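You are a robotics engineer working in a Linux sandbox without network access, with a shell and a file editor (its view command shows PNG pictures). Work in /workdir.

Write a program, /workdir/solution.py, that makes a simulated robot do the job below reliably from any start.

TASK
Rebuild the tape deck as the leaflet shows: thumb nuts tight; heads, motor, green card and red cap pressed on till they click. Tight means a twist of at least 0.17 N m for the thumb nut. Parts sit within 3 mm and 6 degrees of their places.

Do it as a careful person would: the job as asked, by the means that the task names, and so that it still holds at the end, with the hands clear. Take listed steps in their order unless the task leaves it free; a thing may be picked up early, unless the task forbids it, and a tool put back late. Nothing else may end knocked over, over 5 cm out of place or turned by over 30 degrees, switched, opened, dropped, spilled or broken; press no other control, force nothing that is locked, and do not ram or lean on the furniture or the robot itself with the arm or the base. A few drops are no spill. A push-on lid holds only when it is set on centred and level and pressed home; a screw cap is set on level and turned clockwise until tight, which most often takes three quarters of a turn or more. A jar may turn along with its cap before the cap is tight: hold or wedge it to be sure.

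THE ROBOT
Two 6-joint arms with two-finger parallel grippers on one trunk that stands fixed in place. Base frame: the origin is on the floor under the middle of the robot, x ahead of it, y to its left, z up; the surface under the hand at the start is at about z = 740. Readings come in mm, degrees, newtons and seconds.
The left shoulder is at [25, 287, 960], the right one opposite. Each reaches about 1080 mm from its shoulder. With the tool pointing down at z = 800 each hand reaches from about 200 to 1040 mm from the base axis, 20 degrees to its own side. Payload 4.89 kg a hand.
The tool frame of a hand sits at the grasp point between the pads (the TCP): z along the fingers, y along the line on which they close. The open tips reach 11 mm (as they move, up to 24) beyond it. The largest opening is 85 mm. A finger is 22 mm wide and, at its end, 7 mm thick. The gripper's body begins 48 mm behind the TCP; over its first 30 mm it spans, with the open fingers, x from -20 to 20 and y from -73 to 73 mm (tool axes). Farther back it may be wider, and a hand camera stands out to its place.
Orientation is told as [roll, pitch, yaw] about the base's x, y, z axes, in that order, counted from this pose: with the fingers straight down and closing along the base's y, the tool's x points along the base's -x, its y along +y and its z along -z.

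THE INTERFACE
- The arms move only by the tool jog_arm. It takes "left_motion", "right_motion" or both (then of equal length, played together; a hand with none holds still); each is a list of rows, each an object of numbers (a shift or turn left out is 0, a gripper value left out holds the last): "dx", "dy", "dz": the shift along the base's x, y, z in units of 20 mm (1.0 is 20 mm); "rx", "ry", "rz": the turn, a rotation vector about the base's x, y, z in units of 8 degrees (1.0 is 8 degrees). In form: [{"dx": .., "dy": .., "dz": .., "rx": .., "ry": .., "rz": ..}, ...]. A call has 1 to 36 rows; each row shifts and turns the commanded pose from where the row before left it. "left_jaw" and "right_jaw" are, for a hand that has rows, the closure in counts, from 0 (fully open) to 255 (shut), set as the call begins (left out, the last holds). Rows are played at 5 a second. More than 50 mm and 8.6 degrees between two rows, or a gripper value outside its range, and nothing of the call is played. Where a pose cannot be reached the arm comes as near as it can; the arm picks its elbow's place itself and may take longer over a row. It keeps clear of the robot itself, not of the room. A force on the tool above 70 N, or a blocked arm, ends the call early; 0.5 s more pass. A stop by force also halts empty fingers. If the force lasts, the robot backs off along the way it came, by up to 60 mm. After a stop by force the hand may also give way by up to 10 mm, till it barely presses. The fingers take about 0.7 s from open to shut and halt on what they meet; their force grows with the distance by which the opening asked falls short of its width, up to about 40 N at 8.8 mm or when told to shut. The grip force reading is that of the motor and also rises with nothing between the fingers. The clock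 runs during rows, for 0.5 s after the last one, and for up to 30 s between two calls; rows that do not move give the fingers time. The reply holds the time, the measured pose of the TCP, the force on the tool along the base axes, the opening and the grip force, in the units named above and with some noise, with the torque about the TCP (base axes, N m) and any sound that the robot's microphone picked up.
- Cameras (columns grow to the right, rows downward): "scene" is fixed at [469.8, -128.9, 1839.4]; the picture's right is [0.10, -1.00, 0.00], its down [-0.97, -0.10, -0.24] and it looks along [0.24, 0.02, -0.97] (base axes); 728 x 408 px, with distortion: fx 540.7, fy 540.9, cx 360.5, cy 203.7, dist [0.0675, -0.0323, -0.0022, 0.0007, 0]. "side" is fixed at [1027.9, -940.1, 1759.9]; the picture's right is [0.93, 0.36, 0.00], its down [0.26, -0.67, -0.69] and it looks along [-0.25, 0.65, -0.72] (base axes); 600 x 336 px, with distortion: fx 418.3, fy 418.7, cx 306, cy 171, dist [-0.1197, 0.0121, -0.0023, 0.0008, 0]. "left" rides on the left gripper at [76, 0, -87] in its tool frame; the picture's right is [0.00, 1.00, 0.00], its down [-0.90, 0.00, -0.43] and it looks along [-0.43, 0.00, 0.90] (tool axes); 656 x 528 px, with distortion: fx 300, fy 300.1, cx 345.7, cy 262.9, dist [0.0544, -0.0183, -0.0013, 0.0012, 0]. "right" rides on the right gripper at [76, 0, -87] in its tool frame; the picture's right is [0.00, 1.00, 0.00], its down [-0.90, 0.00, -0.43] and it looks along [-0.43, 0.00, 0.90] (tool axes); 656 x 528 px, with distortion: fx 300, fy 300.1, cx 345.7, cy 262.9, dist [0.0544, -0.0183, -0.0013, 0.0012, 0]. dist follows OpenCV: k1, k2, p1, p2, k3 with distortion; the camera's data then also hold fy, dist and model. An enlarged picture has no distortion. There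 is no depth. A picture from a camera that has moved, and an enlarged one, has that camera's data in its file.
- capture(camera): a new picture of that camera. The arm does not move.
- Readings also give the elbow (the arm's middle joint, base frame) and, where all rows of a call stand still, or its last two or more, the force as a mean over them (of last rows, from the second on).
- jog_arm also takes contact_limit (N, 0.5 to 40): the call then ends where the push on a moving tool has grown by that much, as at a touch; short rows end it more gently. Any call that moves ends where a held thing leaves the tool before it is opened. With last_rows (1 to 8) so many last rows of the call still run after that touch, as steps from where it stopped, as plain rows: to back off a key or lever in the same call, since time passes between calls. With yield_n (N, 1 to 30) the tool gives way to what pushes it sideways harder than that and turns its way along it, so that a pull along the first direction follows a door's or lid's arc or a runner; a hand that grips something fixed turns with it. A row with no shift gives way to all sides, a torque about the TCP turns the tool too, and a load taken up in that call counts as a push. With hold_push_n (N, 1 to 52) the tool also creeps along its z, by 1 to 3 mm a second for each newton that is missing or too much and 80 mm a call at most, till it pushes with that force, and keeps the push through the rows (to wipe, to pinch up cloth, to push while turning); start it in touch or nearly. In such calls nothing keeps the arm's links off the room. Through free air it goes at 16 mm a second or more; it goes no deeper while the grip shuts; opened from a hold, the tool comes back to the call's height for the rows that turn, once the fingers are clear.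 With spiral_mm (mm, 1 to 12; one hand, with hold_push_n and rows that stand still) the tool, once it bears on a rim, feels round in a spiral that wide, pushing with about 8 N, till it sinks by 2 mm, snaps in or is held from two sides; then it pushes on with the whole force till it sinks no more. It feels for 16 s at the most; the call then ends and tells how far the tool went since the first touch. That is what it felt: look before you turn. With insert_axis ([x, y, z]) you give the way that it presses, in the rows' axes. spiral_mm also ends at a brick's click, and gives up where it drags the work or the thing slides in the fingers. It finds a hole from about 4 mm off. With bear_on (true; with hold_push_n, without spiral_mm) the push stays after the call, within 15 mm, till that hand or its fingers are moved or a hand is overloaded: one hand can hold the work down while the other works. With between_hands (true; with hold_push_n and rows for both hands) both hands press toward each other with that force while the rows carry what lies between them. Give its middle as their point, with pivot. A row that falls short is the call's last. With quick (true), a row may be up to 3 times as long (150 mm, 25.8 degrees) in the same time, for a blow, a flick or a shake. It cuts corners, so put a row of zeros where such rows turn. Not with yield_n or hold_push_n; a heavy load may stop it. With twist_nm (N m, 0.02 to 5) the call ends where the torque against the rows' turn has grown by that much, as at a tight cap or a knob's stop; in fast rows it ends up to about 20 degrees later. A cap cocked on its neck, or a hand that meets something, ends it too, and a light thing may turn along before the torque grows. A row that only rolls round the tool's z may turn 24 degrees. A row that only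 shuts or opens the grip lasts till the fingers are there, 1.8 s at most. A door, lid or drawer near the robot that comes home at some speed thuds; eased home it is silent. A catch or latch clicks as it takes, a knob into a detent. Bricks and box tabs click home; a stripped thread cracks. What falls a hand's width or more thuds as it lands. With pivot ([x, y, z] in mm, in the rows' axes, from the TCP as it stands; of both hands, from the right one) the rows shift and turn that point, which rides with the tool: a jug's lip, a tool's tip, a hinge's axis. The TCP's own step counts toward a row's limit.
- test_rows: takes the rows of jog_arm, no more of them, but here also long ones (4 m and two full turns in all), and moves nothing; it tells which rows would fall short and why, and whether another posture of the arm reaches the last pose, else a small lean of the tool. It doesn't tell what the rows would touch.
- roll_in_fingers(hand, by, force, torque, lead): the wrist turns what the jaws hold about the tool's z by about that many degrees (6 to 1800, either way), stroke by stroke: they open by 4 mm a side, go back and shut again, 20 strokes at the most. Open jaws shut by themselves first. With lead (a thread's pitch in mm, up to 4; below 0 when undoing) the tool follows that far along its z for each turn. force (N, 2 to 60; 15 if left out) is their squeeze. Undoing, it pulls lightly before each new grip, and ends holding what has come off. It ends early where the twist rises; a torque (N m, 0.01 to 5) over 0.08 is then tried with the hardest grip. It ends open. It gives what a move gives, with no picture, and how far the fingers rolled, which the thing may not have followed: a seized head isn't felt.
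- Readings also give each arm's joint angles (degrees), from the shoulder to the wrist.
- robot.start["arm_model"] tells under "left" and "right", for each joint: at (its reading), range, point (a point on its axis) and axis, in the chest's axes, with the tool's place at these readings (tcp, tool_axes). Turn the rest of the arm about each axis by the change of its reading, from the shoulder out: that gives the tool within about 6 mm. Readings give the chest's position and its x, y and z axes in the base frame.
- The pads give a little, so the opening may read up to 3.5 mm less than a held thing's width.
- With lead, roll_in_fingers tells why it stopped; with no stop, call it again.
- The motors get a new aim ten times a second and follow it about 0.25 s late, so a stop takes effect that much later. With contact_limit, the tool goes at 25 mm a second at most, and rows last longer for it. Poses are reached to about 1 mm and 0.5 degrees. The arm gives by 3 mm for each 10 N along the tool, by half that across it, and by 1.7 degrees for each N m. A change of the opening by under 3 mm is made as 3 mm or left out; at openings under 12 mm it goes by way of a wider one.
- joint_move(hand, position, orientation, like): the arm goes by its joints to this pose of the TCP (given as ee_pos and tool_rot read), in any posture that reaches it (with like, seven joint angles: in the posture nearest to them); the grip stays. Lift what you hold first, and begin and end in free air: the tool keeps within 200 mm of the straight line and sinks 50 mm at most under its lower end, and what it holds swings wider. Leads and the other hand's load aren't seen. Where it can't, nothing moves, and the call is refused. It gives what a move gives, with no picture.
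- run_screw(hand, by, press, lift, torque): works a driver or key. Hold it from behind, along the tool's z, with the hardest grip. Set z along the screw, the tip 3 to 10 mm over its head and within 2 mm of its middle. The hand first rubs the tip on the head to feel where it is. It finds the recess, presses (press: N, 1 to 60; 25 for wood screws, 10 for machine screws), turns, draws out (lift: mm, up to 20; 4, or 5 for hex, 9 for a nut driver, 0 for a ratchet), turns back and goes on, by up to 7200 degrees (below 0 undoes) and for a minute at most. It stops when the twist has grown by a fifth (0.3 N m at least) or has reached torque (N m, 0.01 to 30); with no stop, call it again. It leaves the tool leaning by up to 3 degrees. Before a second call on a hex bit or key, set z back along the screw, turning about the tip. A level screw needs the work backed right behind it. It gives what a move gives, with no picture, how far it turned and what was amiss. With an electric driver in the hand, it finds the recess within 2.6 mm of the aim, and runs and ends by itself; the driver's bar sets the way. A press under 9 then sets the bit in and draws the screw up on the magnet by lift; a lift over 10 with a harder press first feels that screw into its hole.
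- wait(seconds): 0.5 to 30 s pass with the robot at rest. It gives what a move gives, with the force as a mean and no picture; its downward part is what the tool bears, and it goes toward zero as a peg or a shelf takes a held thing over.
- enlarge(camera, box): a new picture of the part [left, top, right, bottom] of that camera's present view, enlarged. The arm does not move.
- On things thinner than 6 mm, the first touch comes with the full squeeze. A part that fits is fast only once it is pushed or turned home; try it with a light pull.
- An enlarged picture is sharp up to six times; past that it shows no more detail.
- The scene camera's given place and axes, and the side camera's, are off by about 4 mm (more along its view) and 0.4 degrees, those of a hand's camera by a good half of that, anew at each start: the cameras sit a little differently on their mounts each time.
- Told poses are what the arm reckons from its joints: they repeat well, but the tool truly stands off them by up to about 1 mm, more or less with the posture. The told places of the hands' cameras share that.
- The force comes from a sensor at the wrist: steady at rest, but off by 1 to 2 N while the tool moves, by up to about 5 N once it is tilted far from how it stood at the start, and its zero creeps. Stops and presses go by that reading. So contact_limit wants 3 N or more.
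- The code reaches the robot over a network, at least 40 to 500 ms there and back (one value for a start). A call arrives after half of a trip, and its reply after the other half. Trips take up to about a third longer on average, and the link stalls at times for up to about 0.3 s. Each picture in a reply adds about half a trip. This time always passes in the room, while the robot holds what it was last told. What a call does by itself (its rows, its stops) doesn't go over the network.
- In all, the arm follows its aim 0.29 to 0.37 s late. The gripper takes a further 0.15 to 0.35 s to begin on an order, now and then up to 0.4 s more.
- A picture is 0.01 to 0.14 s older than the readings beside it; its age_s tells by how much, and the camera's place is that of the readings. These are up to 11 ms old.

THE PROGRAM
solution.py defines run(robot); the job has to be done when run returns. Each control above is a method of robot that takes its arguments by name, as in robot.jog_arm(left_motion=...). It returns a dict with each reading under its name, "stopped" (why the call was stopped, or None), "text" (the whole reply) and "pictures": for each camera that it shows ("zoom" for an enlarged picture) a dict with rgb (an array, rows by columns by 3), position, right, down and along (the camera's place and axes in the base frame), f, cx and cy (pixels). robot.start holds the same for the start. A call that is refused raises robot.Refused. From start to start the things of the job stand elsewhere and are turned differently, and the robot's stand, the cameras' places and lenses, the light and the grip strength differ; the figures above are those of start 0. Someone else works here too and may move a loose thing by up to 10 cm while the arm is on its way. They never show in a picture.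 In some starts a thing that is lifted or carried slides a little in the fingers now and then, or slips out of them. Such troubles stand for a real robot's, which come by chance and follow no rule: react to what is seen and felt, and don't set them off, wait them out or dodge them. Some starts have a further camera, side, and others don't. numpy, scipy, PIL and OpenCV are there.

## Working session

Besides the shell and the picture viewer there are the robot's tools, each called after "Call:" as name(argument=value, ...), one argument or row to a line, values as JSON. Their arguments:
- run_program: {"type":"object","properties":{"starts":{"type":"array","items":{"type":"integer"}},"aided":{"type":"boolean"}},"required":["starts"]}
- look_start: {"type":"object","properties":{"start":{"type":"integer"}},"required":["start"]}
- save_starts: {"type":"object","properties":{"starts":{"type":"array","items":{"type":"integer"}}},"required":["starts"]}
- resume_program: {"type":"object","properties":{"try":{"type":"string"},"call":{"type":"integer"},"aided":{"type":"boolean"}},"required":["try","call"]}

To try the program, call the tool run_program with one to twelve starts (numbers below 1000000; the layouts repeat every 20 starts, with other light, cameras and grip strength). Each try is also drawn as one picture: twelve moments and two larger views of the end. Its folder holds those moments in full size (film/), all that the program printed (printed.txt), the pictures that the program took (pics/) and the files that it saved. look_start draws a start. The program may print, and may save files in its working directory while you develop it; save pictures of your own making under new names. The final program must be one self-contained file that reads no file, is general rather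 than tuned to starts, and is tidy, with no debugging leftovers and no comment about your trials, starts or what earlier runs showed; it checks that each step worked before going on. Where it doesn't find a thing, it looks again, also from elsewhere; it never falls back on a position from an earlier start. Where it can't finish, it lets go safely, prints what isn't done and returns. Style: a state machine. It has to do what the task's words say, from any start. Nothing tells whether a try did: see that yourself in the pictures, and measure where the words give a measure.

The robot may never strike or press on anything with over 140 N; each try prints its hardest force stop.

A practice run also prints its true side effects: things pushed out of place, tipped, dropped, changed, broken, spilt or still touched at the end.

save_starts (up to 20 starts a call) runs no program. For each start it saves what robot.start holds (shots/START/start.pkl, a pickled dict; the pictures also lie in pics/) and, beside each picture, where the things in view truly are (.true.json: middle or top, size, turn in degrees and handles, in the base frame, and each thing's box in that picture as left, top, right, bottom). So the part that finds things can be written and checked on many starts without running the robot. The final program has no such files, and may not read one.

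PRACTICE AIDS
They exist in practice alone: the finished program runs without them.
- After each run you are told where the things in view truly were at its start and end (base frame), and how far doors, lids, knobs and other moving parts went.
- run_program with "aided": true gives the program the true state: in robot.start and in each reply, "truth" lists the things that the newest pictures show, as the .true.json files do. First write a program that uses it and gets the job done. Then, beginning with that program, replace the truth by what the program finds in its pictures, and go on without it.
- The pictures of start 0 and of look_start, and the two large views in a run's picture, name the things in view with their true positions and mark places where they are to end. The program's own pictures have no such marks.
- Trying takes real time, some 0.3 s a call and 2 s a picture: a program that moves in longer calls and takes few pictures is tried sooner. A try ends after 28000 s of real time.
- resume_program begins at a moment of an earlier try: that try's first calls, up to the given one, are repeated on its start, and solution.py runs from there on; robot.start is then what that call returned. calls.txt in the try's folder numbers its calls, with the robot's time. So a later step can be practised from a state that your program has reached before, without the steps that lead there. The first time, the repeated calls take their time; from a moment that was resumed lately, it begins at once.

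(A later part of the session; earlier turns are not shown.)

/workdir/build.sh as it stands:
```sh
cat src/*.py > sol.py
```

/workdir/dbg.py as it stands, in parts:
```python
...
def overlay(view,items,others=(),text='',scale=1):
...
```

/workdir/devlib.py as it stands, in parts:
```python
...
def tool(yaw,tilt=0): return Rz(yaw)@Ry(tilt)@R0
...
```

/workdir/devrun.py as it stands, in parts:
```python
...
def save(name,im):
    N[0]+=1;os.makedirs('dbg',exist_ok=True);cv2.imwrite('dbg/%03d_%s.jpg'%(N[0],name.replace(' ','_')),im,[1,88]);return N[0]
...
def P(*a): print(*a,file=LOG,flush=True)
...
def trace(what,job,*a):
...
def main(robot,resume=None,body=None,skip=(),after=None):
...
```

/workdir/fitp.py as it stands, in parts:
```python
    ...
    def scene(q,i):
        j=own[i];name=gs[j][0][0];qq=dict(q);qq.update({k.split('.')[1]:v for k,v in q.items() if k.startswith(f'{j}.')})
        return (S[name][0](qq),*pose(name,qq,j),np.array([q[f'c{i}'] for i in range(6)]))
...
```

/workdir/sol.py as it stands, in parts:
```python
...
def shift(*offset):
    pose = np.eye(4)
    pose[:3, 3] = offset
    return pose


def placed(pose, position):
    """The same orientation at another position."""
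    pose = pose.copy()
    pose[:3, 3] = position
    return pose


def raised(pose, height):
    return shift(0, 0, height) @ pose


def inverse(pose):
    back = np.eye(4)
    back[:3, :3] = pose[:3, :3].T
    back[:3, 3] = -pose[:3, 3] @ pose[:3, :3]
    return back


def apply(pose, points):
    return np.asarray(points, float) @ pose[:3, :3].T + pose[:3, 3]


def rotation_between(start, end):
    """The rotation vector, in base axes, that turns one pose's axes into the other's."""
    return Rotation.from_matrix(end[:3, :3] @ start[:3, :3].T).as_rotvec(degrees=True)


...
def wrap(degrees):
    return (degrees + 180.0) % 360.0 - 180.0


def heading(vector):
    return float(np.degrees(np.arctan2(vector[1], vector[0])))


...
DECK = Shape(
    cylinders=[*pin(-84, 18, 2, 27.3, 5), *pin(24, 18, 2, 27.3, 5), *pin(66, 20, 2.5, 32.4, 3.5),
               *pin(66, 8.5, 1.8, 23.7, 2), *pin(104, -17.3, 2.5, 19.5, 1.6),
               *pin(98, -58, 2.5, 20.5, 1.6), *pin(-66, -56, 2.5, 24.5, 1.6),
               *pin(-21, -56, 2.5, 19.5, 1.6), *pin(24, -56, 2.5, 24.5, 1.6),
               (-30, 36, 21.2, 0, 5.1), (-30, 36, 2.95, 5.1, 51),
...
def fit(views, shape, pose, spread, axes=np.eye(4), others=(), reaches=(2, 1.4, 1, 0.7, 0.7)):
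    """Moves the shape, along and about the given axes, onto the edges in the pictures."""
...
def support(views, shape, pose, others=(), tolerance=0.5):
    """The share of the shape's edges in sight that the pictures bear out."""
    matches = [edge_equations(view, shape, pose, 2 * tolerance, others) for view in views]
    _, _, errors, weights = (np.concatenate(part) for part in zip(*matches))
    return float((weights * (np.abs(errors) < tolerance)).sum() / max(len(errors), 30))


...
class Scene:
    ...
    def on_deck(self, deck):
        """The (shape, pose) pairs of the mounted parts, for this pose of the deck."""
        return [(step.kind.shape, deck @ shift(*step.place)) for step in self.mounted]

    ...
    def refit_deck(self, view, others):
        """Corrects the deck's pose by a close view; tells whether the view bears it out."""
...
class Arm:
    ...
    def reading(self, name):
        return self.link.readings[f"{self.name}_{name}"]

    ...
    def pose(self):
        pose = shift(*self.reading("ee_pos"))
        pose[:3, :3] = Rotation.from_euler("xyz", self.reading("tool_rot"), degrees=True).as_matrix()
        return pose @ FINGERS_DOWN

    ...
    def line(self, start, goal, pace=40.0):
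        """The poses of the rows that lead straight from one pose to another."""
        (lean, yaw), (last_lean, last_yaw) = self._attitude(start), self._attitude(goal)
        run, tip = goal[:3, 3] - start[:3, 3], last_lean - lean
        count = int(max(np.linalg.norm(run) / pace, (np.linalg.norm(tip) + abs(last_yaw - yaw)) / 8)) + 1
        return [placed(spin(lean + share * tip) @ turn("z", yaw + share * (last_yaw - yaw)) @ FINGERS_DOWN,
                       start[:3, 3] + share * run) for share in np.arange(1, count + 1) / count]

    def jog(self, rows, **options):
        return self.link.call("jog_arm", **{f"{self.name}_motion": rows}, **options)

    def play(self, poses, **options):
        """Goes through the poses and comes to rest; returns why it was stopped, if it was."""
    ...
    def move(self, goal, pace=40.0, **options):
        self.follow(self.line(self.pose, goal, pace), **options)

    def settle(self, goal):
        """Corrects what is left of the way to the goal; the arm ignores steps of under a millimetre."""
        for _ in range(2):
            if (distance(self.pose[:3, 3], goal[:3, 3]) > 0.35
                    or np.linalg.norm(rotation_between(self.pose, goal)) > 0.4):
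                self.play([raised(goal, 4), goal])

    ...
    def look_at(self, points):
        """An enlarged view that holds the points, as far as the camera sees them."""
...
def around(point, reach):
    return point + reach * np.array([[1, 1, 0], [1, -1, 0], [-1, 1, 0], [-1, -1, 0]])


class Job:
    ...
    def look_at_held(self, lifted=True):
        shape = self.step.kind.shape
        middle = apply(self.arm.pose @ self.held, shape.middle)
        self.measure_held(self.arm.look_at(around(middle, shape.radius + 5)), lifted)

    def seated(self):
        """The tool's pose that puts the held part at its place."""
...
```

```bash
cd /workdir && cat f.sh lg.sh; for s in 45 47 48 49 50 51 52 53; do echo "--- $s"; awk '/== lower \[(audio|erase|red|green|motor)/{p=1} /== release/{p=0} p' runs/020_start$s/log.txt | grep -v "^  #" | cut -c1-230; done | head -330 | sed -e 's/open [0-9.]* grip [0-9]* //' | cut -c1-190 | head -150
```

```text
f () 
{ 
    sh lg.sh $1 400 | sed -e 's/stopped in row [0-9]* ([a-z]* hand): //; s/; the commanded pose.*trip//; s/; the commanded pose[^[]*/ /; s/the [a-z]* tool went since the first touch/went/; s/open [0-9.]* grip [0-9]* //; s/ real=.*//' | awk -v a="$2" -v b="$3" '/^==/{match($0,/call [0-9]+/);c=substr($0,RSTART+5,RLENGTH-5)+0} c>=a&&c<=b' | grep -v -E '^== (choose|release|check|recover)|lifted' | cut -c1-${4:-190}
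}
sed -e 's/stopped in row \([0-9]*\) ([a-z]* hand): the force on the tool changed by as much as was asked/TOUCH\1/' -e 's/stop=None \[\]//' -e 's/  */ /g' runs/$1*/log.txt | cut -c1-${2:-230}
--- 45
== lower [audio head] call 191 t=511 real=623
   entry off [-0.14 -0.11 12.16  0.29  0.09  0.22] F [0.4, -0.1, 0.0] M [0.04, 0.05, 0.0] stop=None []
   lowered off [ 0.66  0.19  6.36 -0.19 -0.06  0.21] F [1.4, 0.3, -0.3] M [0.02, -0.04, -0.01] stop=stopped in row 4 (right hand): the force on the tool changed by as much as was asked; the 
   eased off [ 0.26  0.09  4.26 -0.23 -0.28  0.21] F [-2.4, -1.8, 23.1] M [-0.03, 0.11, 0.0] stop=None []
   pushed off [ 0.26  0.09  4.26 -0.23 -0.28  0.21] F [-1.9, -1.6, 21.8] M [-0.03, 0.12, -0.01] stop=None []
   SOUND 197 ['heard: snap']
   pushed off [ 0.36  0.19  0.46 -0.23 -0.28  0.21] F [-5.2, -3.2, 32.5] M [-0.03, 0.14, -0.01] stop=None []
== lower [erase head] call 227 t=598 real=737
   entry off [ 0.02  0.06 12.63 -0.05  0.19 -0.26] F [0.4, -0.4, 0.1] M [0.04, 0.03, 0.0] stop=None []
   lowered off [ 0.52  0.46  4.53 -0.05  0.19 -0.26] F [1.2, 0.7, -1.9] M [-0.07, 0.03, -0.01] stop=stopped in row 5 (right hand): the force on the tool changed by as much as was asked; the 
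   SOUND 231 ['heard: snap']
   pushed off [ 0.32  0.16  0.63 -0.03  0.09 -0.26] F [-8.0, 0.9, 22.6] M [0.07, 0.12, 0.01] stop=None []
== lower [red cap] call 245 t=627 real=783
   entry off [ 0.    0.06 11.37 -0.26 -0.18 -0.04] F [0.3, 0.1, 0.4] M [-0.02, 0.04, -0.01] stop=None []
   lowered off [-0.1  -0.04  1.87 -0.07 -0.12 -0.04] F [0.0, -0.5, 0.8] M [0.07, 0.01, -0.02] stop=stopped in row 5 (right hand): the force on the tool changed by as much as was asked; the c
   SOUND 249 ['heard: snap']
   pushed off [-0.1   0.46  0.27 -0.01 -0.32 -0.04] F [-5.5, -2.7, 20.7] M [0.0, 0.11, -0.02] stop=None []
== lower [green card] call 279 t=707 real=868
   entry off [-0.43 -0.66 10.93 -0.19 -0.07 -0.41] F [0.5, 0.0, 0.0] M [0.01, 0.08, -0.02] stop=None []
   lowered off [0.27 0.24 6.03 0.29 0.08 0.09] F [0.0, -0.2, 1.6] M [0.06, 0.04, -0.04] stop=stopped in row 4 (right hand): the force on the tool changed by as much as was asked; the command
   eased off [0.57 0.24 3.03 0.11 0.34 0.09] F [-4.3, -1.2, 21.9] M [0.03, 0.23, 0.01] stop=None []
   SOUND 285 ['heard: snap']
   pushed off [0.37 0.44 0.83 0.07 0.12 0.09] F [-2.1, -0.6, 17.7] M [0.0, 0.15, 0.0] stop=None []
== lower [motor] call 313 t=774 real=955
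   entry off [-0.01  0.41 10.98  0.17 -0.15  0.2 ] F [-0.1, 0.0, 0.2] M [0.0, -0.01, -0.01] stop=None []
   lowered off [ 0.49 -0.09  1.58 -0.24 -0.16  0.2 ] F [0.4, -0.2, 1.1] M [0.1, 0.06, -0.02] stop=stopped in row 5 (right hand): the force on the tool changed by as much as was asked; the co
   pushed off [ 0.79  0.21  1.28 -0.27 -0.25  0.2 ] F [-4.5, -2.7, 21.2] M [-0.02, 0.22, -0.01] stop=None []
   SOUND 319 ['heard: snap']
   pushed off [ 0.79  0.11 -2.52 -0.33 -0.55  0.2 ] F [-5.8, -4.7, 32.2] M [0.0, 0.17, -0.01] stop=None []
--- 47
== lower [audio head] call 201 t=517 real=637
   entry off [ 0.11  0.33 11.88  0.1  -0.   -0.08] F [1.5, -0.1, 0.9] M [0.01, 0.21, 0.01] stop=None []
   lowered off [ 0.41  0.43  7.88  0.1  -0.   -0.08] F [1.4, -0.1, 2.0] M [0.05, 0.26, 0.02] stop=stopped in row 4 (right hand): the force on the tool changed by as much as was asked; the co
   eased off [ 0.21  0.63  7.28  0.1   0.1  -0.08] F [-3.6, -3.0, 19.6] M [-0.07, 0.53, 0.03] stop=None []
   spiral off [-1.99 -0.97  4.78  1.45 -2.33 -1.09] F [0.4, -1.8, 1.9] M [0.18, 0.09, 0.01] stop=stopped in row 2 (right hand): it sank and bears again, or is held from two sides; the comman
   SOUND 206 ['heard: snap']
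   pushed off [-1.79 -0.87  1.28  1.26 -2.13 -1.09] F [-5.8, -5.2, 21.5] M [-0.14, 0.49, 0.01] stop=None []
== lower [erase head] call 247 t=635 real=796
   entry off [ 0.12 -0.45 12.78 -0.2   0.1   0.07] F [-1.0, 0.9, 0.7] M [-0.14, -0.14, 0.0] stop=None []
   lowered off [0.42 0.15 6.28 0.1  0.1  0.07] F [-1.0, 0.5, 0.6] M [-0.02, -0.24, 0.0] stop=stopped in row 5 (left hand): the force on the tool changed by as much as was asked; the commande
   SOUND 252 ['heard: snap']
   eased off [0.22 0.55 0.68 0.1  0.1  0.07] F [-5.2, 3.8, 19.0] M [-0.07, -0.06, 0.01] stop=None []
== lower [red cap] call 266 t=664 real=838
   entry off [-0.97 -0.02 12.47 -0.1   0.03 -0.06] F [-0.6, 0.1, 0.6] M [-0.03, -0.07, 0.01] stop=None []
   lowered off [-0.17 -0.12  1.67 -0.12 -0.07 -0.06] F [-1.1, 0.5, 2.9] M [-0.06, -0.11, 0.0] stop=stopped in row 6 (left hand): the force on the tool changed by as much as was asked; the co
   pushed off [-0.07 -0.12  1.47 -0.05 -0.19 -0.06] F [-6.2, 3.0, 22.0] M [0.02, -0.03, 0.0] stop=None []
   SOUND 272 ['heard: snap']
   pushed off [ 0.23  0.18 -1.03 -0.11 -0.39 -0.06] F [-7.7, 4.1, 29.7] M [-0.05, 0.0, -0.01] stop=None []
== lower [green card] call 300 t=727 real=912
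   entry off [-0.52  0.15 10.37  0.29  0.1   0.21] F [-0.9, 0.6, 0.3] M [-0.08, -0.14, 0.01] stop=None []
   lowered off [-0.02  0.25  5.67 -0.21 -0.1  -0.2 ] F [-1.5, 0.3, 1.2] M [-0.11, -0.12, -0.01] stop=stopped in row 4 (left hand): the force on the tool changed by as much as was asked; the 
   SOUND 305 ['heard: snap']
   eased off [-0.22  0.05  0.77 -0.01 -0.1  -0.2 ] F [-5.8, 3.6, 20.6] M [-0.05, 0.11, 0.01] stop=None []
== lower [motor] call 334 t=803 real=1003
   entry off [-0.24 -0.13 10.26  0.27 -0.09  0.04] F [0.5, -0.2, 0.3] M [0.02, 0.05, 0.02] stop=None []
   lowered off [0.16 0.27 1.76 0.08 0.26 0.04] F [1.0, 0.5, 1.5] M [-0.07, 0.14, 0.02] stop=stopped in row 5 (right hand): the force on the tool changed by as much as was asked; the commande
   SOUND 337 ['heard: snap']
   pushed off [-0.24  0.17  0.46  0.04  0.13  0.04] F [-3.8, -2.6, 21.7] M [-0.07, 0.28, 0.03] stop=None []
--- 48
== lower [audio head] call 200 t=493 real=617
   entry off [ 0.15 -0.13 12.82  0.11 -0.29  0.1 ] F [0.3, -0.2, 0.6] M [0.02, 0.04, 0.02] stop=None []
   lowered off [ 0.55 -0.13  8.22  0.11 -0.29  0.1 ] F [1.2, 0.9, 1.0] M [-0.09, 0.08, 0.03] stop=stopped in row 5 (right hand): the force on the tool changed by as much as was asked; the co
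   eased off [0.55 0.27 7.12 0.09 0.2  0.1 ] F [-6.8, -2.9, 20.5] M [-0.11, 0.35, 0.04] stop=None []
   spiral off [-0.85 -0.93  5.82  2.35 -1.42 -0.96] F [0.0, 0.2, 0.5] M [-0.04, 0.13, 0.01] stop=stopped in row 2 (right hand): it sank and bears again, or is held from two sides; the comman
   spiral off [-1.95 -1.53  5.72  3.09 -2.6  -1.02] F [1.5, 0.8, 1.3] M [-0.05, 0.1, 0.0] stop=stopped in row 2 (right hand): it sank and bears again, or is held from two sides; the commande
   pushed off [-1.65 -1.43  4.72  3.1  -2.8  -1.02] F [-4.3, -2.9, 20.5] M [-0.07, 0.23, 0.01] stop=None []
   SOUND 207 ['heard: snap']
   pushed off [-1.25 -0.93  1.32  2.79 -2.5  -0.93] F [-10.2, -4.9, 30.0] M [-0.35, 0.44, 0.02] stop=None []
== lower [erase head] call 236 t=579 real=761
   entry off [-0.28  0.16 11.84  0.1   0.01 -0.21] F [-0.4, 0.6, 0.4] M [-0.06, -0.06, 0.0] stop=None []
   lowered off [ 0.42  0.26  7.44  0.1   0.01 -0.21] F [-0.4, 0.4, 1.8] M [-0.03, -0.02, -0.01] stop=stopped in row 4 (left hand): the force on the tool changed by as much as was asked; the 
   eased off [ 0.22  0.26  7.44  0.21 -0.19 -0.1 ] F [-2.7, 2.8, 20.6] M [0.02, 0.08, 0.0] stop=None []
   spiral off [-1.48  0.76  7.84 -0.88 -1.21 -2.78] F [-6.9, 13.4, 9.2] M [0.33, 0.13, 0.04] stop=None ['the left tool went since the first touch: [-1.8, 0.6, 0.4]']
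   spiral off [-3.48  2.56  7.24 -2.16 -3.03 -3.31] F [1.4, 0.0, 1.5] M [0.0, -0.08, 0.0] stop=stopped in row 2 (left hand): it sank and bears again, or is held from two sides; the commanded
   pushed off [-2.88  2.16  5.44 -2.15 -3.13 -3.3 ] F [-4.7, 1.8, 20.3] M [-0.08, 0.06, 0.02] stop=None []
   pushed off [-2.78  1.86  3.84 -2.15 -3.13 -3.1 ] F [-7.6, 2.0, 30.7] M [-0.04, 0.14, 0.13] stop=None []
   pushed off [-2.68  1.76  2.54 -2.05 -3.03 -3.01] F [-10.3, 5.1, 38.2] M [0.04, 0.3, 0.18] stop=None []
== lower [red cap] call 265 t=645 real=903
   entry off [-0.23 -0.   10.99  0.13  0.04  0.23] F [-0.2, 0.6, 0.5] M [-0.08, -0.03, 0.01] stop=None []
   lowered off [-0.13 -0.    4.69  0.04  0.09  0.23] F [-0.3, 0.6, 0.2] M [-0.07, -0.06, 0.0] stop=stopped in row 4 (left hand): the force on the tool changed by as much as was asked; the co
   SOUND 268 ['heard: snap']
   pushed off [-0.43  0.3   0.39  0.09 -0.05  0.23] F [-6.3, 3.8, 22.2] M [0.04, 0.11, 0.04] stop=None []
== lower [green card] call 296 t=710 real=978
   entry off [ 0.14 -0.04  9.88  0.11 -0.2  -0.01] F [0.3, 0.2, 0.5] M [-0.02, 0.05, 0.02] stop=None []
   lowered off [ 0.74 -0.24  5.98 -0.12  0.29 -0.01] F [0.0, 0.1, 1.4] M [-0.08, 0.05, 0.01] stop=stopped in row 5 (left hand): the force on the tool changed by as much as was asked; the com
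   eased off [ 0.54  0.06  3.88  0.08  0.3  -0.01] F [-5.5, 1.8, 21.3] M [0.01, 0.22, 0.0] stop=None []
   pushed off [ 0.54  0.06  3.48  0.08  0.3  -0.01] F [-5.6, 1.9, 21.4] M [-0.01, 0.22, 0.0] stop=None []
   SOUND 302 ['heard: snap']
   pushed off [ 0.34  0.26  0.68 -0.11  0.09 -0.01] F [-9.6, 3.1, 31.9] M [-0.04, 0.25, -0.01] stop=None []
== lower [motor] call 331 t=782 real=1073
   entry off [ 0.17 -0.03 10.96 -0.15  0.27  0.09] F [0.5, -0.5, -0.3] M [0.05, 0.09, -0.01] stop=None []
   lowered off [ 0.27 -0.23  1.46 -0.08  0.2   0.09] F [0.7, -0.7, 0.6] M [0.05, 0.11, 0.0] stop=stopped in row 5 (right hand): the force on the tool changed by as much as was asked; the com
   SOUND 335 ['heard: snap']
   pushed off [ 0.07 -0.03  0.66 -0.    0.13  0.09] F [-5.2, -3.4, 20.5] M [-0.02, 0.27, 0.01] stop=None []
--- 49
--- 50
== lower [audio head] call 240 t=616 real=790
   entry off [-0.62 -0.67 11.89 -0.47 -0.2   0.15] F [0.1, 0.9, -0.1] M [-0.12, 0.01, 0.04] stop=None []
   lowered off [-0.32  0.03  6.59 -0.06 -0.22 -0.36] F [-0.9, 0.5, 0.5] M [-0.14, 0.01, 0.03] stop=stopped in row 4 (right hand): the force on the tool changed by as much as was asked; the c
   SOUND 245 ['heard: snap']
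   eased off [-0.32 -0.37  0.59  0.12 -0.08 -0.36] F [-7.1, -2.3, 22.8] M [-0.15, 0.22, 0.05] stop=None []
== lower [erase head] call 274 t=689 real=873
   entry off [ 0.22  0.18 11.79 -0.02  0.1   0.04] F [-0.1, 0.3, 0.2] M [-0.05, 0.02, 0.01] stop=None []
   lowered off [ 0.42 -0.02  6.59 -0.02  0.1  -0.06] F [0.0, 0.0, 0.7] M [0.01, 0.0, 0.02] stop=stopped in row 5 (left hand): the force on the tool changed by as much as was asked; the comma
   eased off [ 0.42 -0.12  6.59  0.17  0.14  0.04] F [-5.6, 2.1, 21.0] M [0.16, 0.23, 0.05] stop=None []
   SOUND 278 ['heard: snap']
   spiral off [-2.38  1.88  1.39 -2.69 -3.64 -1.68] F [-0.2, -0.9, 1.7] M [0.04, 0.06, 0.02] stop=stopped in row 2 (left hand): it sank and bears again, or is held from two sides; the comman
== lower [red cap] call 292 t=727 real=932
   entry off [-0.15 -0.41 11.89  0.28  0.06 -0.04] F [-0.4, 0.1, -0.3] M [0.0, -0.03, 0.02] stop=None []
   lowered off [ 0.15  0.49  1.69 -0.25  0.17 -0.04] F [-0.5, 0.1, 1.8] M [-0.03, -0.06, 0.02] stop=stopped in row 5 (left hand): the force on the tool changed by as much as was asked; the c
   SOUND 297 ['heard: snap']
   pushed off [-0.15  0.29  0.19 -0.28 -0.06 -0.04] F [-5.8, 3.6, 21.6] M [0.08, 0.1, 0.0] stop=None []
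== lower [green card] call 325 t=794 real=1009
   entry off [-0.49 -0.08 10.18 -0.1  -0.02  0.12] F [0.1, 0.5, -0.2] M [-0.07, 0.02, 0.02] stop=None []
   lowered off [ 0.21  0.32  5.48  0.02 -0.1   0.12] F [0.5, 0.3, -0.6] M [0.08, -0.06, 0.03] stop=stopped in row 4 (left hand): the force on the tool changed by as much as was asked; the co
   SOUND 330 ['heard: snap']
   eased off [ 0.11  0.42  0.78  0.04 -0.2   0.12] F [-6.5, 2.9, 22.5] M [0.15, 0.17, 0.0] stop=None []
== lower [motor] call 359 t=867 real=1099
   entry off [-0.12 -0.01 10.98  0.06 -0.13  0.04] F [0.1, 1.5, -0.5] M [-0.2, 0.0, 0.05] stop=None []
   lowered off [ 0.08 -0.01  1.58  0.06 -0.13  0.04] F [0.7, 1.8, 0.6] M [-0.16, -0.04, 0.04] stop=stopped in row 5 (right hand): the force on the tool changed by as much as was asked; the c
   pushed off [ 0.48  0.59  1.28  0.09 -0.36  0.04] F [-3.9, 0.0, 21.2] M [-0.23, 0.22, 0.07] stop=None []
   SOUND 364 ['heard: snap']
   pushed off [ 0.68  0.39 -2.42 -0.07 -0.51  0.04] F [-6.5, -1.4, 31.6] M [-0.36, 0.19, 0.08] stop=None []
--- 51
== lower [audio head] call 215 t=632 real=768
   entry off [ 0.14 -0.01 11.46 -0.   -0.1   0.09] F [0.3, 0.0, -0.1] M [-0.01, 0.04, 0.04] stop=None []
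   lowered off [ 0.34 -0.01  7.86 -0.   -0.1   0.09] F [0.4, 0.1, 1.4] M [-0.01, 0.05, 0.03] stop=stopped in row 4 (right hand): the force on the tool changed by as much as was asked; the co
   eased off [-0.36  0.19  6.76 -0.1  -0.1   0.09] F [-6.3, -1.8, 20.1] M [-0.08, 0.2, 0.0] stop=None []
   spiral off [-2.76 -1.61  6.66  0.95 -3.54 -4.57] F [9.4, -3.4, 7.7] M [-0.12, -0.26, 0.06] stop=None ['the right tool went since the first touch: [-2.6, -2.0, -0.2]']
   spiral off [-1.86 -2.91  6.46  2.71  0.04 -6.6 ] F [-1.9, -1.2, 8.8] M [-0.02, 0.07, 0.05] stop=None ['the right tool went since the first touch: [0.8, -1.3, 0.0]']
   pushed off [-1.96 -2.91  6.46  2.8  -0.07 -6.6 ] F [-5.5, -3.2, 23.0] M [0.04, 0.22, 0.06] stop=None []
   pushed off [-1.96 -2.91  6.36  2.8  -0.06 -6.4 ] F [-8.3, -4.1, 32.0] M [0.0, 0.26, 0.13] stop=None []
   pushed off [-1.86 -3.11  5.96  2.9  -0.17 -6.4 ] F [-9.5, -5.1, 39.3] M [0.01, 0.29, 0.16] stop=None []
--- 52
== lower [audio head] call 193 t=490 real=615
   entry off [-0.34  0.03 11.64  0.1  -0.01 -0.27] F [0.3, 0.4, -0.8] M [-0.07, 0.03, 0.01] stop=None []
   lowered off [-0.14  0.43  5.14 -0.   -0.   -0.17] F [0.1, 1.3, -3.3] M [0.0, 0.11, 0.0] stop=stopped in row 4 (right hand): the force on the tool changed by as much as was asked; the comm
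   SOUND 196 ['heard: snap']
   pushed off [-0.14  0.53  0.24 -0.   -0.   -0.07] F [-9.0, -3.2, 21.9] M [-0.13, 0.33, 0.0] stop=None []
== lower [erase head] call 225 t=550 real=689
   entry off [-0.55  0.01 11.45  0.2  -0.11  0.4 ] F [0.1, 0.3, -0.9] M [-0.03, 0.0, 0.0] stop=None []
   lowered off [-0.25  0.01  6.55  0.2  -0.11 -0.2 ] F [0.3, 1.3, -0.8] M [-0.16, 0.08, -0.01] stop=stopped in row 4 (left hand): the force on the tool changed by as much as was asked; the c
   SOUND 230 ['heard: snap']
   eased off [-0.25  0.41  0.45  0.1  -0.1  -0.2 ] F [-6.5, 2.9, 22.5] M [-0.19, 0.13, 0.03] stop=None []
== lower [red cap] call 244 t=578 real=735
   entry off [ 0.05  0.03 11.84  0.04 -0.22 -0.18] F [0.5, 1.1, -1.1] M [-0.16, 0.07, 0.0] stop=None []
   lowered off [ 0.05  0.03  1.64  0.07 -0.13  0.32] F [0.1, 0.6, -0.7] M [-0.1, 0.0, 0.01] stop=stopped in row 5 (left hand): the force on the tool changed by as much as was asked; the comm
   pushed off [ 0.65 -0.47 -0.66 -0.05 -0.51  0.32] F [-3.9, 2.9, 19.4] M [-0.13, -0.04, -0.01] stop=None []
   pushed off [ 0.75 -0.57 -1.16  0.02 -0.63  0.42] F [-7.3, 4.8, 31.3] M [-0.03, 0.06, 0.0] stop=None []
```

```bash
cd /workdir && cat tmp/stat.py; python3 tmp/stat.py 020 2>&1 | cut -c1-220 | head -70
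```

```text
import sys,re,glob,numpy as np,collections
D=collections.defaultdict(lambda:collections.defaultdict(list))
num=lambda s:[float(x) for x in re.findall(r'-?\d+\.\d*',s)]
for r in sys.argv[1:]:
  for f in sorted(glob.glob('/workdir/runs/%s*/log.txt'%r)):
    k=''
    for l in open(f):
        m=re.match(r'== (\w+) \[(.*)\] call',l)
        if m: k=m.group(2)
        elif ' pre [' in l: D[k]['pre'].append(num(l.split('pre')[1])[2]);D[k]['xy'].append(np.hypot(*num(l.split('pre')[1])[:2]))
        elif ' rise ' in l and '*' in l:
            a,b=re.search(r'\*(-?[\d.]+):([\d.]+)',l).groups();D[k]['rise'].append(float(a));D[k]['sup'].append(float(b))
for k,d in D.items(): print('%-16s'%k,' '.join('%s %.1f/%.1f/%.1f'%(n,min(v),np.median(v),max(v)) if n!='sup' else 'sup %.2f/%.2f'%(min(v),np.median(v)) for n,v in d.items()))
dull drum half   pre -0.2/-0.2/-0.0 xy 0.0/0.2/0.3 rise -0.2/0.3/0.4 sup 0.72/0.87
shiny drum half  pre -1.2/-0.1/0.1 xy 0.2/0.3/0.8 rise -1.4/-0.1/0.2 sup 0.80/0.82
thumb nut        pre -0.9/0.3/7.9 xy 0.1/0.6/1.6 rise -0.5/-0.1/1.7 sup 0.16/0.96
pinch roller     pre 0.2/0.3/0.6 xy 0.1/0.4/0.7 rise -0.9/-0.1/0.4 sup 0.89/0.97
guide roller     pre -0.2/0.1/0.5 xy 0.1/0.3/0.5 rise -1.4/-0.2/0.2 sup 0.81/0.92
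audio head       pre 0.2/0.9/6.0 xy 0.2/0.5/0.7 rise -0.4/-0.2/0.6 sup 0.03/0.89
erase head       pre 0.3/0.7/2.6 xy 0.2/0.4/0.9 rise -1.6/-0.1/1.1 sup 0.51/0.93
red cap          pre -1.3/0.2/0.5 xy 0.2/0.3/1.2 rise -0.8/-0.2/1.7 sup 0.88/0.95
green card       pre -1.4/0.7/0.8 xy 0.2/0.3/1.2 rise -0.2/0.1/0.9 sup 0.69/0.92
motor            pre -2.5/-0.4/0.7 xy 0.2/0.5/0.9 rise -0.1/0.2/0.4 sup 0.84/0.87
black reel table pre -0.1/-0.0/0.3 xy 0.2/0.3/0.8 rise -0.5/0.1/0.7 sup 0.43/0.46
idler gear       pre -0.2/-0.1/0.0 xy 0.2/0.3/0.3 rise -0.5/-0.2/0.4 sup 0.58/0.61
white reel table pre -0.1/-0.0/0.5 xy 0.1/0.3/0.6 rise -0.8/0.2/0.7 sup 0.50/0.53
small gear       pre -0.2/-0.0/0.3 xy 0.2/0.3/0.8 rise -0.5/0.2/0.5 sup 0.58/0.59
large cam gear   pre -0.6/-0.1/0.1 xy 0.2/0.4/0.6 rise -1.5/-0.1/0.9 sup 0.52/0.56
bridge bar       pre -0.6/0.6/1.0 xy 0.4/0.6/0.9 rise -3.3/-0.3/4.3 sup 0.50/0.92
```

```bash
cd /workdir && ls runs/020_start51/ck runs/020_start48/ck runs/020_start53/ck | tr '\n' ' '; . ./f.sh; f 020_start51 190 216 200; f 020_start53 430 470 230
```

```text
runs/020_start48/ck: 101.pkl 124.pkl 141.pkl 159.pkl 176.pkl 190.pkl 211.pkl 226.pkl 255.pkl 272.pkl 286.pkl 306.pkl 321.pkl 339.pkl 358.pkl 376.pkl 394.pkl 411.pkl 429.pkl 446.pkl 469.pkl 494.pkl 53.pkl 64.pkl 82.pkl  runs/020_start51/ck: 102.pkl 125.pkl 144.pkl 155.pkl 172.pkl 191.pkl 205.pkl 237.pkl 239.pkl 271.pkl 303.pkl 305.pkl 337.pkl 369.pkl 371.pkl 403.pkl 435.pkl 437.pkl 469.pkl 471.pkl 53.pkl 70.pkl 85.pkl  runs/020_start53/ck: 112.pkl 123.pkl 141.pkl 158.pkl 177.pkl 191.pkl 209.pkl 224.pkl 243.pkl 261.pkl 276.pkl 295.pkl 309.pkl 327.pkl 345.pkl 363.pkl 380.pkl 397.pkl 423.pkl 441.pkl 484.pkl 509.pkl 53.pkl 542.pkl 574.pkl 606.pkl 638.pkl 670.pkl 69.pkl 702.pkl 71.pkl 734.pkl 766.pkl 798.pkl 88.pkl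  #56 deck change [ 0.41 -0.5 0. 0. -0. -0.17] support 0.95
 #57 rise *-0.1:0.91 0.1:0.90 5.1:0.53 8.9:0.39
== next_step [guide roller] call 191 t=576
== approach [audio head] call 191 t=576
 #58 [('audio hea_', 0.87)]
== pick [audio head] call 193 t=584
 plan right 6.2 w22 (694,-375,766 y105 l45) (657,-325,766 y-0 l-45) aside
 gripped F [2.3, 0.0, 0.2] M [0.03, 0.16, -0.28] 
 #59 held [ 5.87 -0.07 30.69] change [-0.13 -0.08 -0.13 0. -0. -0. ] support 0.85 [-0.06 0.84]
== set_aside [audio head] call 199 t=600
 #60 held [ 5.87 -0.08 30.69] change [-0. -0.01 -0. -0. -0. -0. ] support 0.94 [1. 0.92]
 put F [1.9, 0.5, -1.1] M [0.0, 0.08, -0.05] stop=TOUCH7 []
== approach [audio head] call 205 t=614
 #61 [('audio hea', 0.82)]
== pick [audio head] call 207 t=617
 plan right 2.1 w22 (675,-325,773 y-1 l-0) (832,-32,798 y-0 l0) mounts
 gripped F [0.0, -0.2, 0.5] M [0.02, 0.01, 0.03] 
 #62 held [ 0.55 -0.17 33.7 ] change [ 0.29 -0.08 0. 0. -0. -0. ] support 0.65 [-0.03 0.65]
== aim [audio head] call 213 t=629
 #63 held [ 0.48 -0.17 33.7 ] change [-0.07 -0. -0. 0. 0. -0. ] support 0.82 [0.88 0.84]
 #64 deck change [ 0.05 -0.05 0. -0. -0. 0.09] support 0.95
== lower [audio head] call 215 t=632
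 entry off [ 0.14 -0.01 11.46 -0. -0.1 0.09] F [0.3, 0.0, -0.1] M [-0.01, 0.04, 0.04] 
 lowered off [ 0.34 -0.01 7.86 -0. -0.1 0.09] F [0.4, 0.1, 1.4] M [-0.01, 0.05, 0.03] stop=TOUCH4 []
 eased off [-0.36 0.19 6.76 -0.1 -0.1 0.09] F [-6.3, -1.8, 20.1] M [-0.08, 0.2, 0.0] 
 spiral off [-2.76 -1.61 6.66 0.95 -3.54 -4.57] F [9.4, -3.4, 7.7] M [-0.12, -0.26, 0.06] stop=None ['went: [-2.6, -2.0, -0.2]']
 spiral off [-1.86 -2.91 6.46 2.71 0.04 -6.6 ] F [-1.9, -1.2, 8.8] M [-0.02, 0.07, 0.05] stop=None ['went: [0.8, -1.3, 0.0]']
 pushed off [-1.96 -2.91 6.46 2.8 -0.07 -6.6 ] F [-5.5, -3.2, 23.0] M [0.04, 0.22, 0.06] 
 pushed off [-1.96 -2.91 6.36 2.8 -0.06 -6.4 ] F [-8.3, -4.1, 32.0] M [0.0, 0.26, 0.13] 
 pushed off [-1.86 -3.11 5.96 2.9 -0.17 -6.4 ] F [-9.5, -5.1, 39.3] M [0.01, 0.29, 0.16] 
== aim [bridge bar] call 432 t=1062
 #142 held [-25.89 0.1 24.36] change [ 0. 0.05 0. 0. -0. -0. ] support 0.82 [0.88 0.87]
 #143 deck change [ 1.32 -1.77 -0. 0. -0. -0.36] support 0.91
== lower [bridge bar] call 434 t=1065
 entry off [-0.27 -0.15 23.92 0.1 0.1 -0.01] F [-0.3, 0.2, -0.9] M [-0.06, -0.03, 0.01] 
 lowered off [ 0.33 0.05 0.92 0.1 0.1 -0.11] F [0.2, 0.0, 0.9] M [-0.06, 0.05, -0.04] stop=TOUCH8 []
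 #144 pre [0.51 0.68 0.97] support 0.92
 #145 deck change [-0.33 0.15 -0. 0. -0. -0. ] support 0.84
 #146 rise *-1.5:0.93 -0.8:0.93 -0.1:0.94 2.5:0.71
== next_step [bridge bar] call 441 t=1075
== approach [thumb nut] call 441 t=1075
 #147 [('thumb nut', 0.85)]
== pick [thumb nut] call 443 t=1079
 plan right 1.6 w25 (797,-384,766 y90 l-0) (812,59,834 y31 l-0) mounts
 gripped F [0.3, 0.3, 0.9] M [-0.07, 0.09, 0.01] 
 #148 held [ 0.45 0.34 26.3 ] change [0.2 0.98 0. 0. 0. 0. ] support 0.99 [0.19 0.98]
== aim [thumb nut] call 449 t=1091
 #149 held [ 0.46 0.36 26.3 ] change [ 0.01 0.02 0. 0. 0. -0. ] support 0.90 [0.96 0.91]
 #150 deck change [ 0.84 0.68 -0. -0. 0. 0.04] support 0.72
== lower [thumb nut] call 451 t=1095
 entry off [-0.24 -0.09 14.93 -0.12 -0.19 -0.17] F [0.5, 0.1, 0.2] M [-0.03, 0.09, 0.01] 
 lowered off [-0.44 0.11 5.73 0.1 0.41 -0.17] F [-2.2, 1.3, -4.2] M [0.0, 0.01, 0.01] stop=TOUCH5 []
== screw [thumb nut] call 453 t=1099
 rolled off [-0.14 0.01 7.83 0.45 0.4 19.93] F [0.2, 0.0, 0.8] M [-0.02, 0.04, 0.0] stop=the grip shut on nothing ['fingers rolled: 160.0', 'strokes: 2']
 nipped off [-0.14 0.11 8.23 0.38 0.33 20.13] F [0.1, 0.2, 0.1] M [-0.04, 0.02, 0.0] 
 rolled off [-0.14 0.11 8.13 0.38 0.33 20.13] F [0.2, 0.4, 0.3] M [-0.07, 0.03, 0.0] stop=the jaws are shut, and hold nothing ['fingers rolled: 0.0', 'strokes: 0']
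 nipped off [-0.14 0.31 8.13 0.44 0.25 20.13] F [0.3, -0.1, -0.3] M [-0.01, 0.05, -0.01] 
 rolled off [-0.14 0.31 8.13 0.44 0.25 20.13] F [0.1, 0.2, -0.2] M [-0.04, 0.02, -0.01] stop=the jaws are shut, and hold nothing ['fingers rolled: 0.0', 'strokes: 0']
 nipped off [-0.24 0.51 8.13 0.44 0.25 19.93] F [0.5, 0.0, -0.1] M [0.0, 0.07, -0.01] 
 rolled off [-0.24 0.51 8.13 0.44 0.25 19.83] F [0.3, -0.1, -0.1] M [0.01, 0.05, -0.01] stop=the jaws are shut, and hold nothing ['fingers rolled: 0.0', 'strokes: 0']
 nipped off [-0.34 0.21 7.93 0.44 0.25 20.03] F [0.2, -0.1, -0.1] M [0.0, 0.03, -0.01] 
 #151 pre [-0.64 -1.45 7.94] support 0.75
```

```bash
cd /workdir && cat > tmp/exp_head.py <<'EOF'
import devrun,dbg
from devrun import *
def upto(job,name):
    st=job.survey
    while st.__name__!=name:
        trace('state',job,st);st=st()
def rel(job,tag):
    arm,step=job.arm,job.step
    pl=apply(job.scene.deck,step.place)
    v=arm.look_at(around(pl,40))
    sh=step.kind.shape
    p=fit([v],sh,v.tool@job.held,(2,2,0.03,.03,.03,2))
    oth=job.scene.on_deck(job.scene.deck)+[(sh,p)]
    d=fit([v],DECK,job.scene.deck,(5,5,.05,1e-4,1e-4,.2),others=oth)
    n=save('rel',dbg.overlay(v,[(DECK,d),oth[-1]],oth[:-1]))
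    old=(inverse(job.scene.deck@shift(*step.place))@v.tool@job.held)[:3,3]
    P('  #%d'%n,tag,'old',old,'new',(inverse(d@shift(*step.place))@p)[:3,3],'yaw %.1f'%wrap(heading((inverse(d)@p)[:3,0])),'sup %.2f %.2f'%(support([v],DECK,d,oth),support([v],sh,p)))
def body(job):
    upto(job,'lower')
    arm,step=job.arm,job.step
    seat=job.seated();D=placed(job.scene.deck,(0,0,0))
    arm.move(raised(seat,step.length+8),20)
    for off in [(0,0),(.6,0),(-.6,0),(0,.6),(0,-.6),(1.2,0),(-1.2,0),(0,1.2),(0,-1.2),(.6,.6),(-.6,.6),(.6,-.6),(-.6,-.6),(0,1.8),(0,-1.8),(0,0)]:
        s=shift(*apply(D,(*off,0)))@seat
        entry=raised(s,step.length+4)
        arm.play([raised(entry,4),entry]);arm.settle(entry)
        if off==(0,0): rel(job,'entry')
        arm.play(arm.line(arm.pose,raised(s,-3.5),4),contact_limit=8)
        pos=lambda:(inverse(job.scene.deck@shift(*step.place))@arm.pose@job.held)[:3,3]
        a=pos()
        arm.jog([{}]*5,hold_push_n=10)
        P('  off',off,'touch',a,'eased',pos(),arm.reading('wrist_force'),arm.reading('moment'))
        if job.link.clicked: return
        arm.move(raised(arm.pose,6),4)
    rel(job,'end')
EOF
cat > solution.py <<'EOF'
import sys; sys.path[:0]=['/workdir','/workdir/tmp']
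import devrun,exp_head
def run(robot): devrun.main(robot,resume=('020_start51',205),body=exp_head.body)
EOF
sh build.sh; ls runs | tail -3
```

```text
020_start51
020_start52
020_start53
```

Call:
resume_program(
  try="020_start51",
  call=205,
)

```text
start 51: the program ran to its end; ended at 792 s after 104 calls; force stops 0; side effects: td audio is still touched; picture: runs/021_start51/film.png
truly, at the start (base frame, mm): deck chassis middle [780.0, 4.0, 779.0], turned -90.0 degrees; dull drum half middle [883.0, 411.0, 752.0], turned -180.0 degrees; shiny drum half middle [999.0, -402.0, 751.0], turned -129.0 degrees; large cam gear middle [1008.0, 303.0, 749.0], turned 58.0 degrees; reel table middle [763.0, -292.0, 751.0], turned -62.0 degrees; reel table middle [584.0, 291.0, 751.0], turned -77.0 degrees; idler gear middle [801.0, -223.0, 748.0], turned 2.0 degrees; small gear middle [675.0, 432.0, 748.0], turned -31.0 degrees; guide roller middle [659.0, -388.0, 750.0], turned 157.0 degrees; guide roller middle [566.0, 13.0, 750.0], turned 148.0 degrees; pinch roller middle [678.0, -301.0, 751.0], turned 141.0 degrees; bridge bar middle [558.0, -173.0, 744.0], turned -91.0 degrees; roller cap middle [529.0, 283.0, 745.0], turned -17.0 degrees; loading motor middle [704.0, -176.0, 752.0], turned 59.0 degrees; erase head middle [668.0, 250.0, 747.0], turned 23.0 degrees; audio head middle [697.0, -388.0, 748.0], turned -165.0 degrees
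truly, at the end (base frame, mm): deck chassis middle [778.0, 3.0, 779.0], turned -90.0 degrees; dull drum half middle [815.0, 33.0, 782.0], turned -75.0 degrees; shiny drum half middle [815.0, 33.0, 795.0], turned -115.0 degrees; large cam gear middle [1008.0, 303.0, 749.0], turned 58.0 degrees; reel table middle [763.0, -292.0, 751.0], turned -62.0 degrees; reel table middle [584.0, 291.0, 751.0], turned -77.0 degrees; idler gear middle [801.0, -223.0, 748.0], turned 2.0 degrees; small gear middle [675.0, 432.0, 748.0], turned -31.0 degrees; guide roller middle [796.0, -21.0, 779.0], turned -128.0 degrees; guide roller middle [797.0, 87.0, 779.0], turned -109.0 degrees; pinch roller middle [798.0, -63.0, 779.0], turned 143.0 degrees; bridge bar middle [558.0, -173.0, 744.0], turned -91.0 degrees; roller cap middle [529.0, 283.0, 745.0], turned -17.0 degrees; loading motor middle [704.0, -176.0, 752.0], turned 59.0 degrees; erase head middle [668.0, 250.0, 747.0], turned 23.0 degrees; audio head middle [833.0, -30.0, 786.0], turned 90.0 degrees
```

```bash
cd /workdir && cut -c1-200 runs/021_start51/log.txt; ls runs/021_start51/dbg
```

```text
wall 17:30:47
== first [audio head] call 205 t=614 real=0
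== choose [audio head] call 205 t=614 real=0
== approach [audio head] call 205 t=614 real=0
  #1 [('audio hea', 0.83)]
== pick [audio head] call 207 t=617 real=3
  plan right 2.1 w22 (675,-325,773 y-1 l-0) (832,-32,798 y-0 l0) mounts
   gripped open 21.8 grip 44 F [0.6, 0.2, 0.9] M [-0.04, 0.1, 0.03] stop=None []
  #2 held [-0.18 -0.13 33.6 ] change [-0.2  -0.91  0.    0.    0.   -0.01] support 0.57 [-0.05  0.56]
   lifted open 21.8 grip 44 F [0.3, -0.3, 0.2] M [0.04, 0.05, 0.02] stop=None []
== aim [audio head] call 213 t=629 real=12
  #3 held [-0.07 -0.17 33.58] change [ 0.11 -0.04 -0.02 -0.    0.52  0.  ] support 0.90 [0.86 0.89]
  #4 deck change [-0.1   0.77  0.    0.   -0.    0.1 ] support 0.96
  #5 entry old [ 0.54  0.23 10.28] new [-0.29  0.15 10.28] yaw -179.9 sup 0.81 0.77
  off (0, 0) touch [0.19 0.24 7.07] eased [0.09 0.3  7.17] [-1.9, -1.6, 9.6] [0.07, 0.11, 0.04]
  off (0.6, 0) touch [-0.01  0.58  7.17] eased [-0.01  0.8   7.47] [-2.8, -1.7, 10.7] [0.08, 0.1, 0.04]
  off (-0.6, 0) touch [-0.01  0.54  7.27] eased [-0.01  0.6   7.27] [-2.2, -1.7, 9.7] [0.03, 0.08, 0.04]
  off (0, 0.6) touch [-0.21  0.58  7.47] eased [-0.11  0.94  7.77] [-2.2, -1.3, 9.1] [0.05, 0.12, 0.02]
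  off (0, -0.6) touch [0.13 0.08 6.88] eased [ 0.14 -0.08  6.88] [0.0, -0.2, 9.8] [0.01, 0.01, 0.02]
  off (1.2, 0) touch [0.89 0.36 6.58] eased [0.89 0.36 6.68] [-2.1, -1.0, 9.3] [-0.04, 0.1, 0.02]
  off (-1.2, 0) touch [-0.85  0.06  8.18] eased [-1.05  0.06  8.28] [-2.0, -1.7, 9.5] [-0.02, 0.08, 0.02]
  off (0, 1.2) touch [-0.22  1.1   8.18] eased [-0.32  1.16  8.18] [-2.7, -1.1, 10.7] [-0.03, 0.17, 0.03]
  off (0, -1.2) touch [ 0.21 -0.7   6.68] eased [ 0.07 -0.54  6.78] [-2.2, -1.6, 10.8] [-0.04, 0.13, 0.03]
  off (0.6, 0.6) touch [0.41 0.24 6.98] eased [0.41 0.5  7.38] [-2.9, -1.4, 10.7] [0.0, 0.11, 0.03]
  off (-0.6, 0.6) touch [-0.29  0.8   7.78] eased [-0.23  0.8   7.78] [-2.0, -1.3, 9.8] [-0.02, 0.09, 0.04]
  off (0.6, -0.6) touch [0.41 0.   6.78] eased [0.31 0.1  6.88] [-2.4, -1.4, 9.5] [0.02, 0.06, 0.05]
  off (-0.6, -0.6) touch [ 0.31 -0.3   6.78] eased [ 0.13 -0.38  6.98] [-0.6, -3.8, 10.5] [-0.04, 0.1, 0.04]
  off (0, 1.8) touch [-0.25  1.84  8.47] eased [-0.35  1.9   8.48] [-1.8, -1.6, 9.4] [0.06, 0.13, 0.05]
  off (0, -1.8) touch [ 0.1  -0.82  6.98] eased [-0.   -0.72  7.08] [-1.9, -1.2, 9.2] [-0.05, 0.05, 0.03]
  #6 entry old [-0.63 -0.26 11.38] new [-1.26 -0.18 11.38] yaw 179.8 sup 0.81 0.89
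  off (0, 0) touch [-0.23  0.64  7.18] eased [-0.23  0.7   7.18] [-1.9, -1.4, 9.6] [0.02, 0.13, 0.05]
  #7 end old [-0.13  0.44  8.18] new [-0.8   0.33  8.17] yaw 179.9 sup 0.85 0.80
END real=361 wall=17:36:48 mem=143
001_scene.jpg
002_held_audio_head.jpg
003_held_audio_head.jpg
004_deck.jpg
005_rel.jpg
006_rel.jpg
007_rel.jpg
```

```bash
cd /workdir && cat >> tmp/exp_head.py <<'EOF'
def body2(job):
    upto(job,'lower')
    arm,step=job.arm,job.step
    seat=job.seated();D=placed(job.scene.deck,(0,0,0))
    arm.move(raised(seat,step.length+8),20)
    inward=(arm.base-seat[:3,3])*(1,1,0);inward/=np.linalg.norm(inward);side=np.cross(UP,inward)
    P('inward',apply(inverse(D),inward))
    def circle(r,n,bias,turns=1):
        pts=[np.zeros(3)]+[bias*inward+r*(np.cos(a)*inward+np.sin(a)*side) for a in np.arange(n*turns)*2*np.pi/n]+[bias*inward]
        return [dict(dx=(b-a)[0]/20,dy=(b-a)[1]/20) for a,b in zip(pts,pts[1:])]+[{}]*2
    for off in [(-1.2,0),(0,1.2),(0,-1.2),(1.2,0),(-1,1.2),(0,0)]:
        s=shift(*apply(D,(*off,0)))@seat
        entry=raised(s,step.length+4)
        arm.play([raised(entry,4),entry]);arm.settle(entry)
        arm.play(arm.line(arm.pose,raised(s,-3.5),4),contact_limit=8)
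        pos=lambda:(inverse(job.scene.deck@shift(*step.place))@arm.pose@job.held)[:3,3]
        a=pos()
        P('  off',off,'touch',a)
        for F in (12,20):
            r=arm.jog([{}]*3+circle(1.5,6,0.04*F,2),hold_push_n=F)
            P('     ',F,pos(),rotation_between(seat,arm.pose),arm.reading('wrist_force'),arm.reading('moment'),r['stopped'])
            if job.link.clicked or pos()[2]<5.5: break
        job.link.clicked=False
        r=arm.play(arm.line(arm.pose,raised(s,step.length+22),3))
        P('   up',r,arm.reading('wrist_force'))
        job.look_at_held()
        rel(job,'after')
        v=arm.look_at(around(apply(job.scene.deck,step.place),45));job.scene.refit_deck(v,[(step.kind.shape,v.tool@job.held)]);seat=job.seated()
EOF
sed -i 's/exp_head.body)/exp_head.body2)/' solution.py
```

```text
(no output)
```

Call:
resume_program(
  try="020_start51",
  call=205,
)

```text
start 51: the program ran to its end; ended at 752 s after 66 calls; force stops 0; side effects: td audio is still touched; picture: runs/022_start51/film.png
truly, at the start (base frame, mm): deck chassis middle [780.0, 4.0, 779.0], turned -90.0 degrees; dull drum half middle [883.0, 411.0, 752.0], turned -180.0 degrees; shiny drum half middle [999.0, -402.0, 751.0], turned -129.0 degrees; large cam gear middle [1008.0, 303.0, 749.0], turned 58.0 degrees; reel table middle [763.0, -292.0, 751.0], turned -62.0 degrees; reel table middle [584.0, 291.0, 751.0], turned -77.0 degrees; idler gear middle [801.0, -223.0, 748.0], turned 2.0 degrees; small gear middle [675.0, 432.0, 748.0], turned -31.0 degrees; guide roller middle [659.0, -388.0, 750.0], turned 157.0 degrees; guide roller middle [566.0, 13.0, 750.0], turned 148.0 degrees; pinch roller middle [678.0, -301.0, 751.0], turned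 141.0 degrees; bridge bar middle [558.0, -173.0, 744.0], turned -91.0 degrees; roller cap middle [529.0, 283.0, 745.0], turned -17.0 degrees; loading motor middle [704.0, -176.0, 752.0], turned 59.0 degrees; erase head middle [668.0, 250.0, 747.0], turned 23.0 degrees; audio head middle [697.0, -388.0, 748.0], turned -165.0 degrees
truly, at the end (base frame, mm): deck chassis middle [775.0, 1.0, 779.0], turned -91.0 degrees; dull drum half middle [812.0, 30.0, 782.0], turned -76.0 degrees; shiny drum half middle [812.0, 31.0, 795.0], turned -116.0 degrees; large cam gear middle [1008.0, 303.0, 749.0], turned 58.0 degrees; reel table middle [763.0, -292.0, 751.0], turned -62.0 degrees; reel table middle [584.0, 291.0, 751.0], turned -77.0 degrees; idler gear middle [801.0, -223.0, 748.0], turned 2.0 degrees; small gear middle [675.0, 432.0, 748.0], turned -31.0 degrees; guide roller middle [793.0, -23.0, 779.0], turned -129.0 degrees; guide roller middle [795.0, 85.0, 779.0], turned -110.0 degrees; pinch roller middle [793.0, -65.0, 779.0], turned 141.0 degrees; bridge bar middle [558.0, -173.0, 744.0], turned -91.0 degrees; roller cap middle [529.0, 283.0, 745.0], turned -17.0 degrees; loading motor middle [704.0, -176.0, 752.0], turned 59.0 degrees; erase head middle [668.0, 250.0, 747.0], turned 23.0 degrees; audio head middle [828.0, -35.0, 796.0], turned 89.0 degrees
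```

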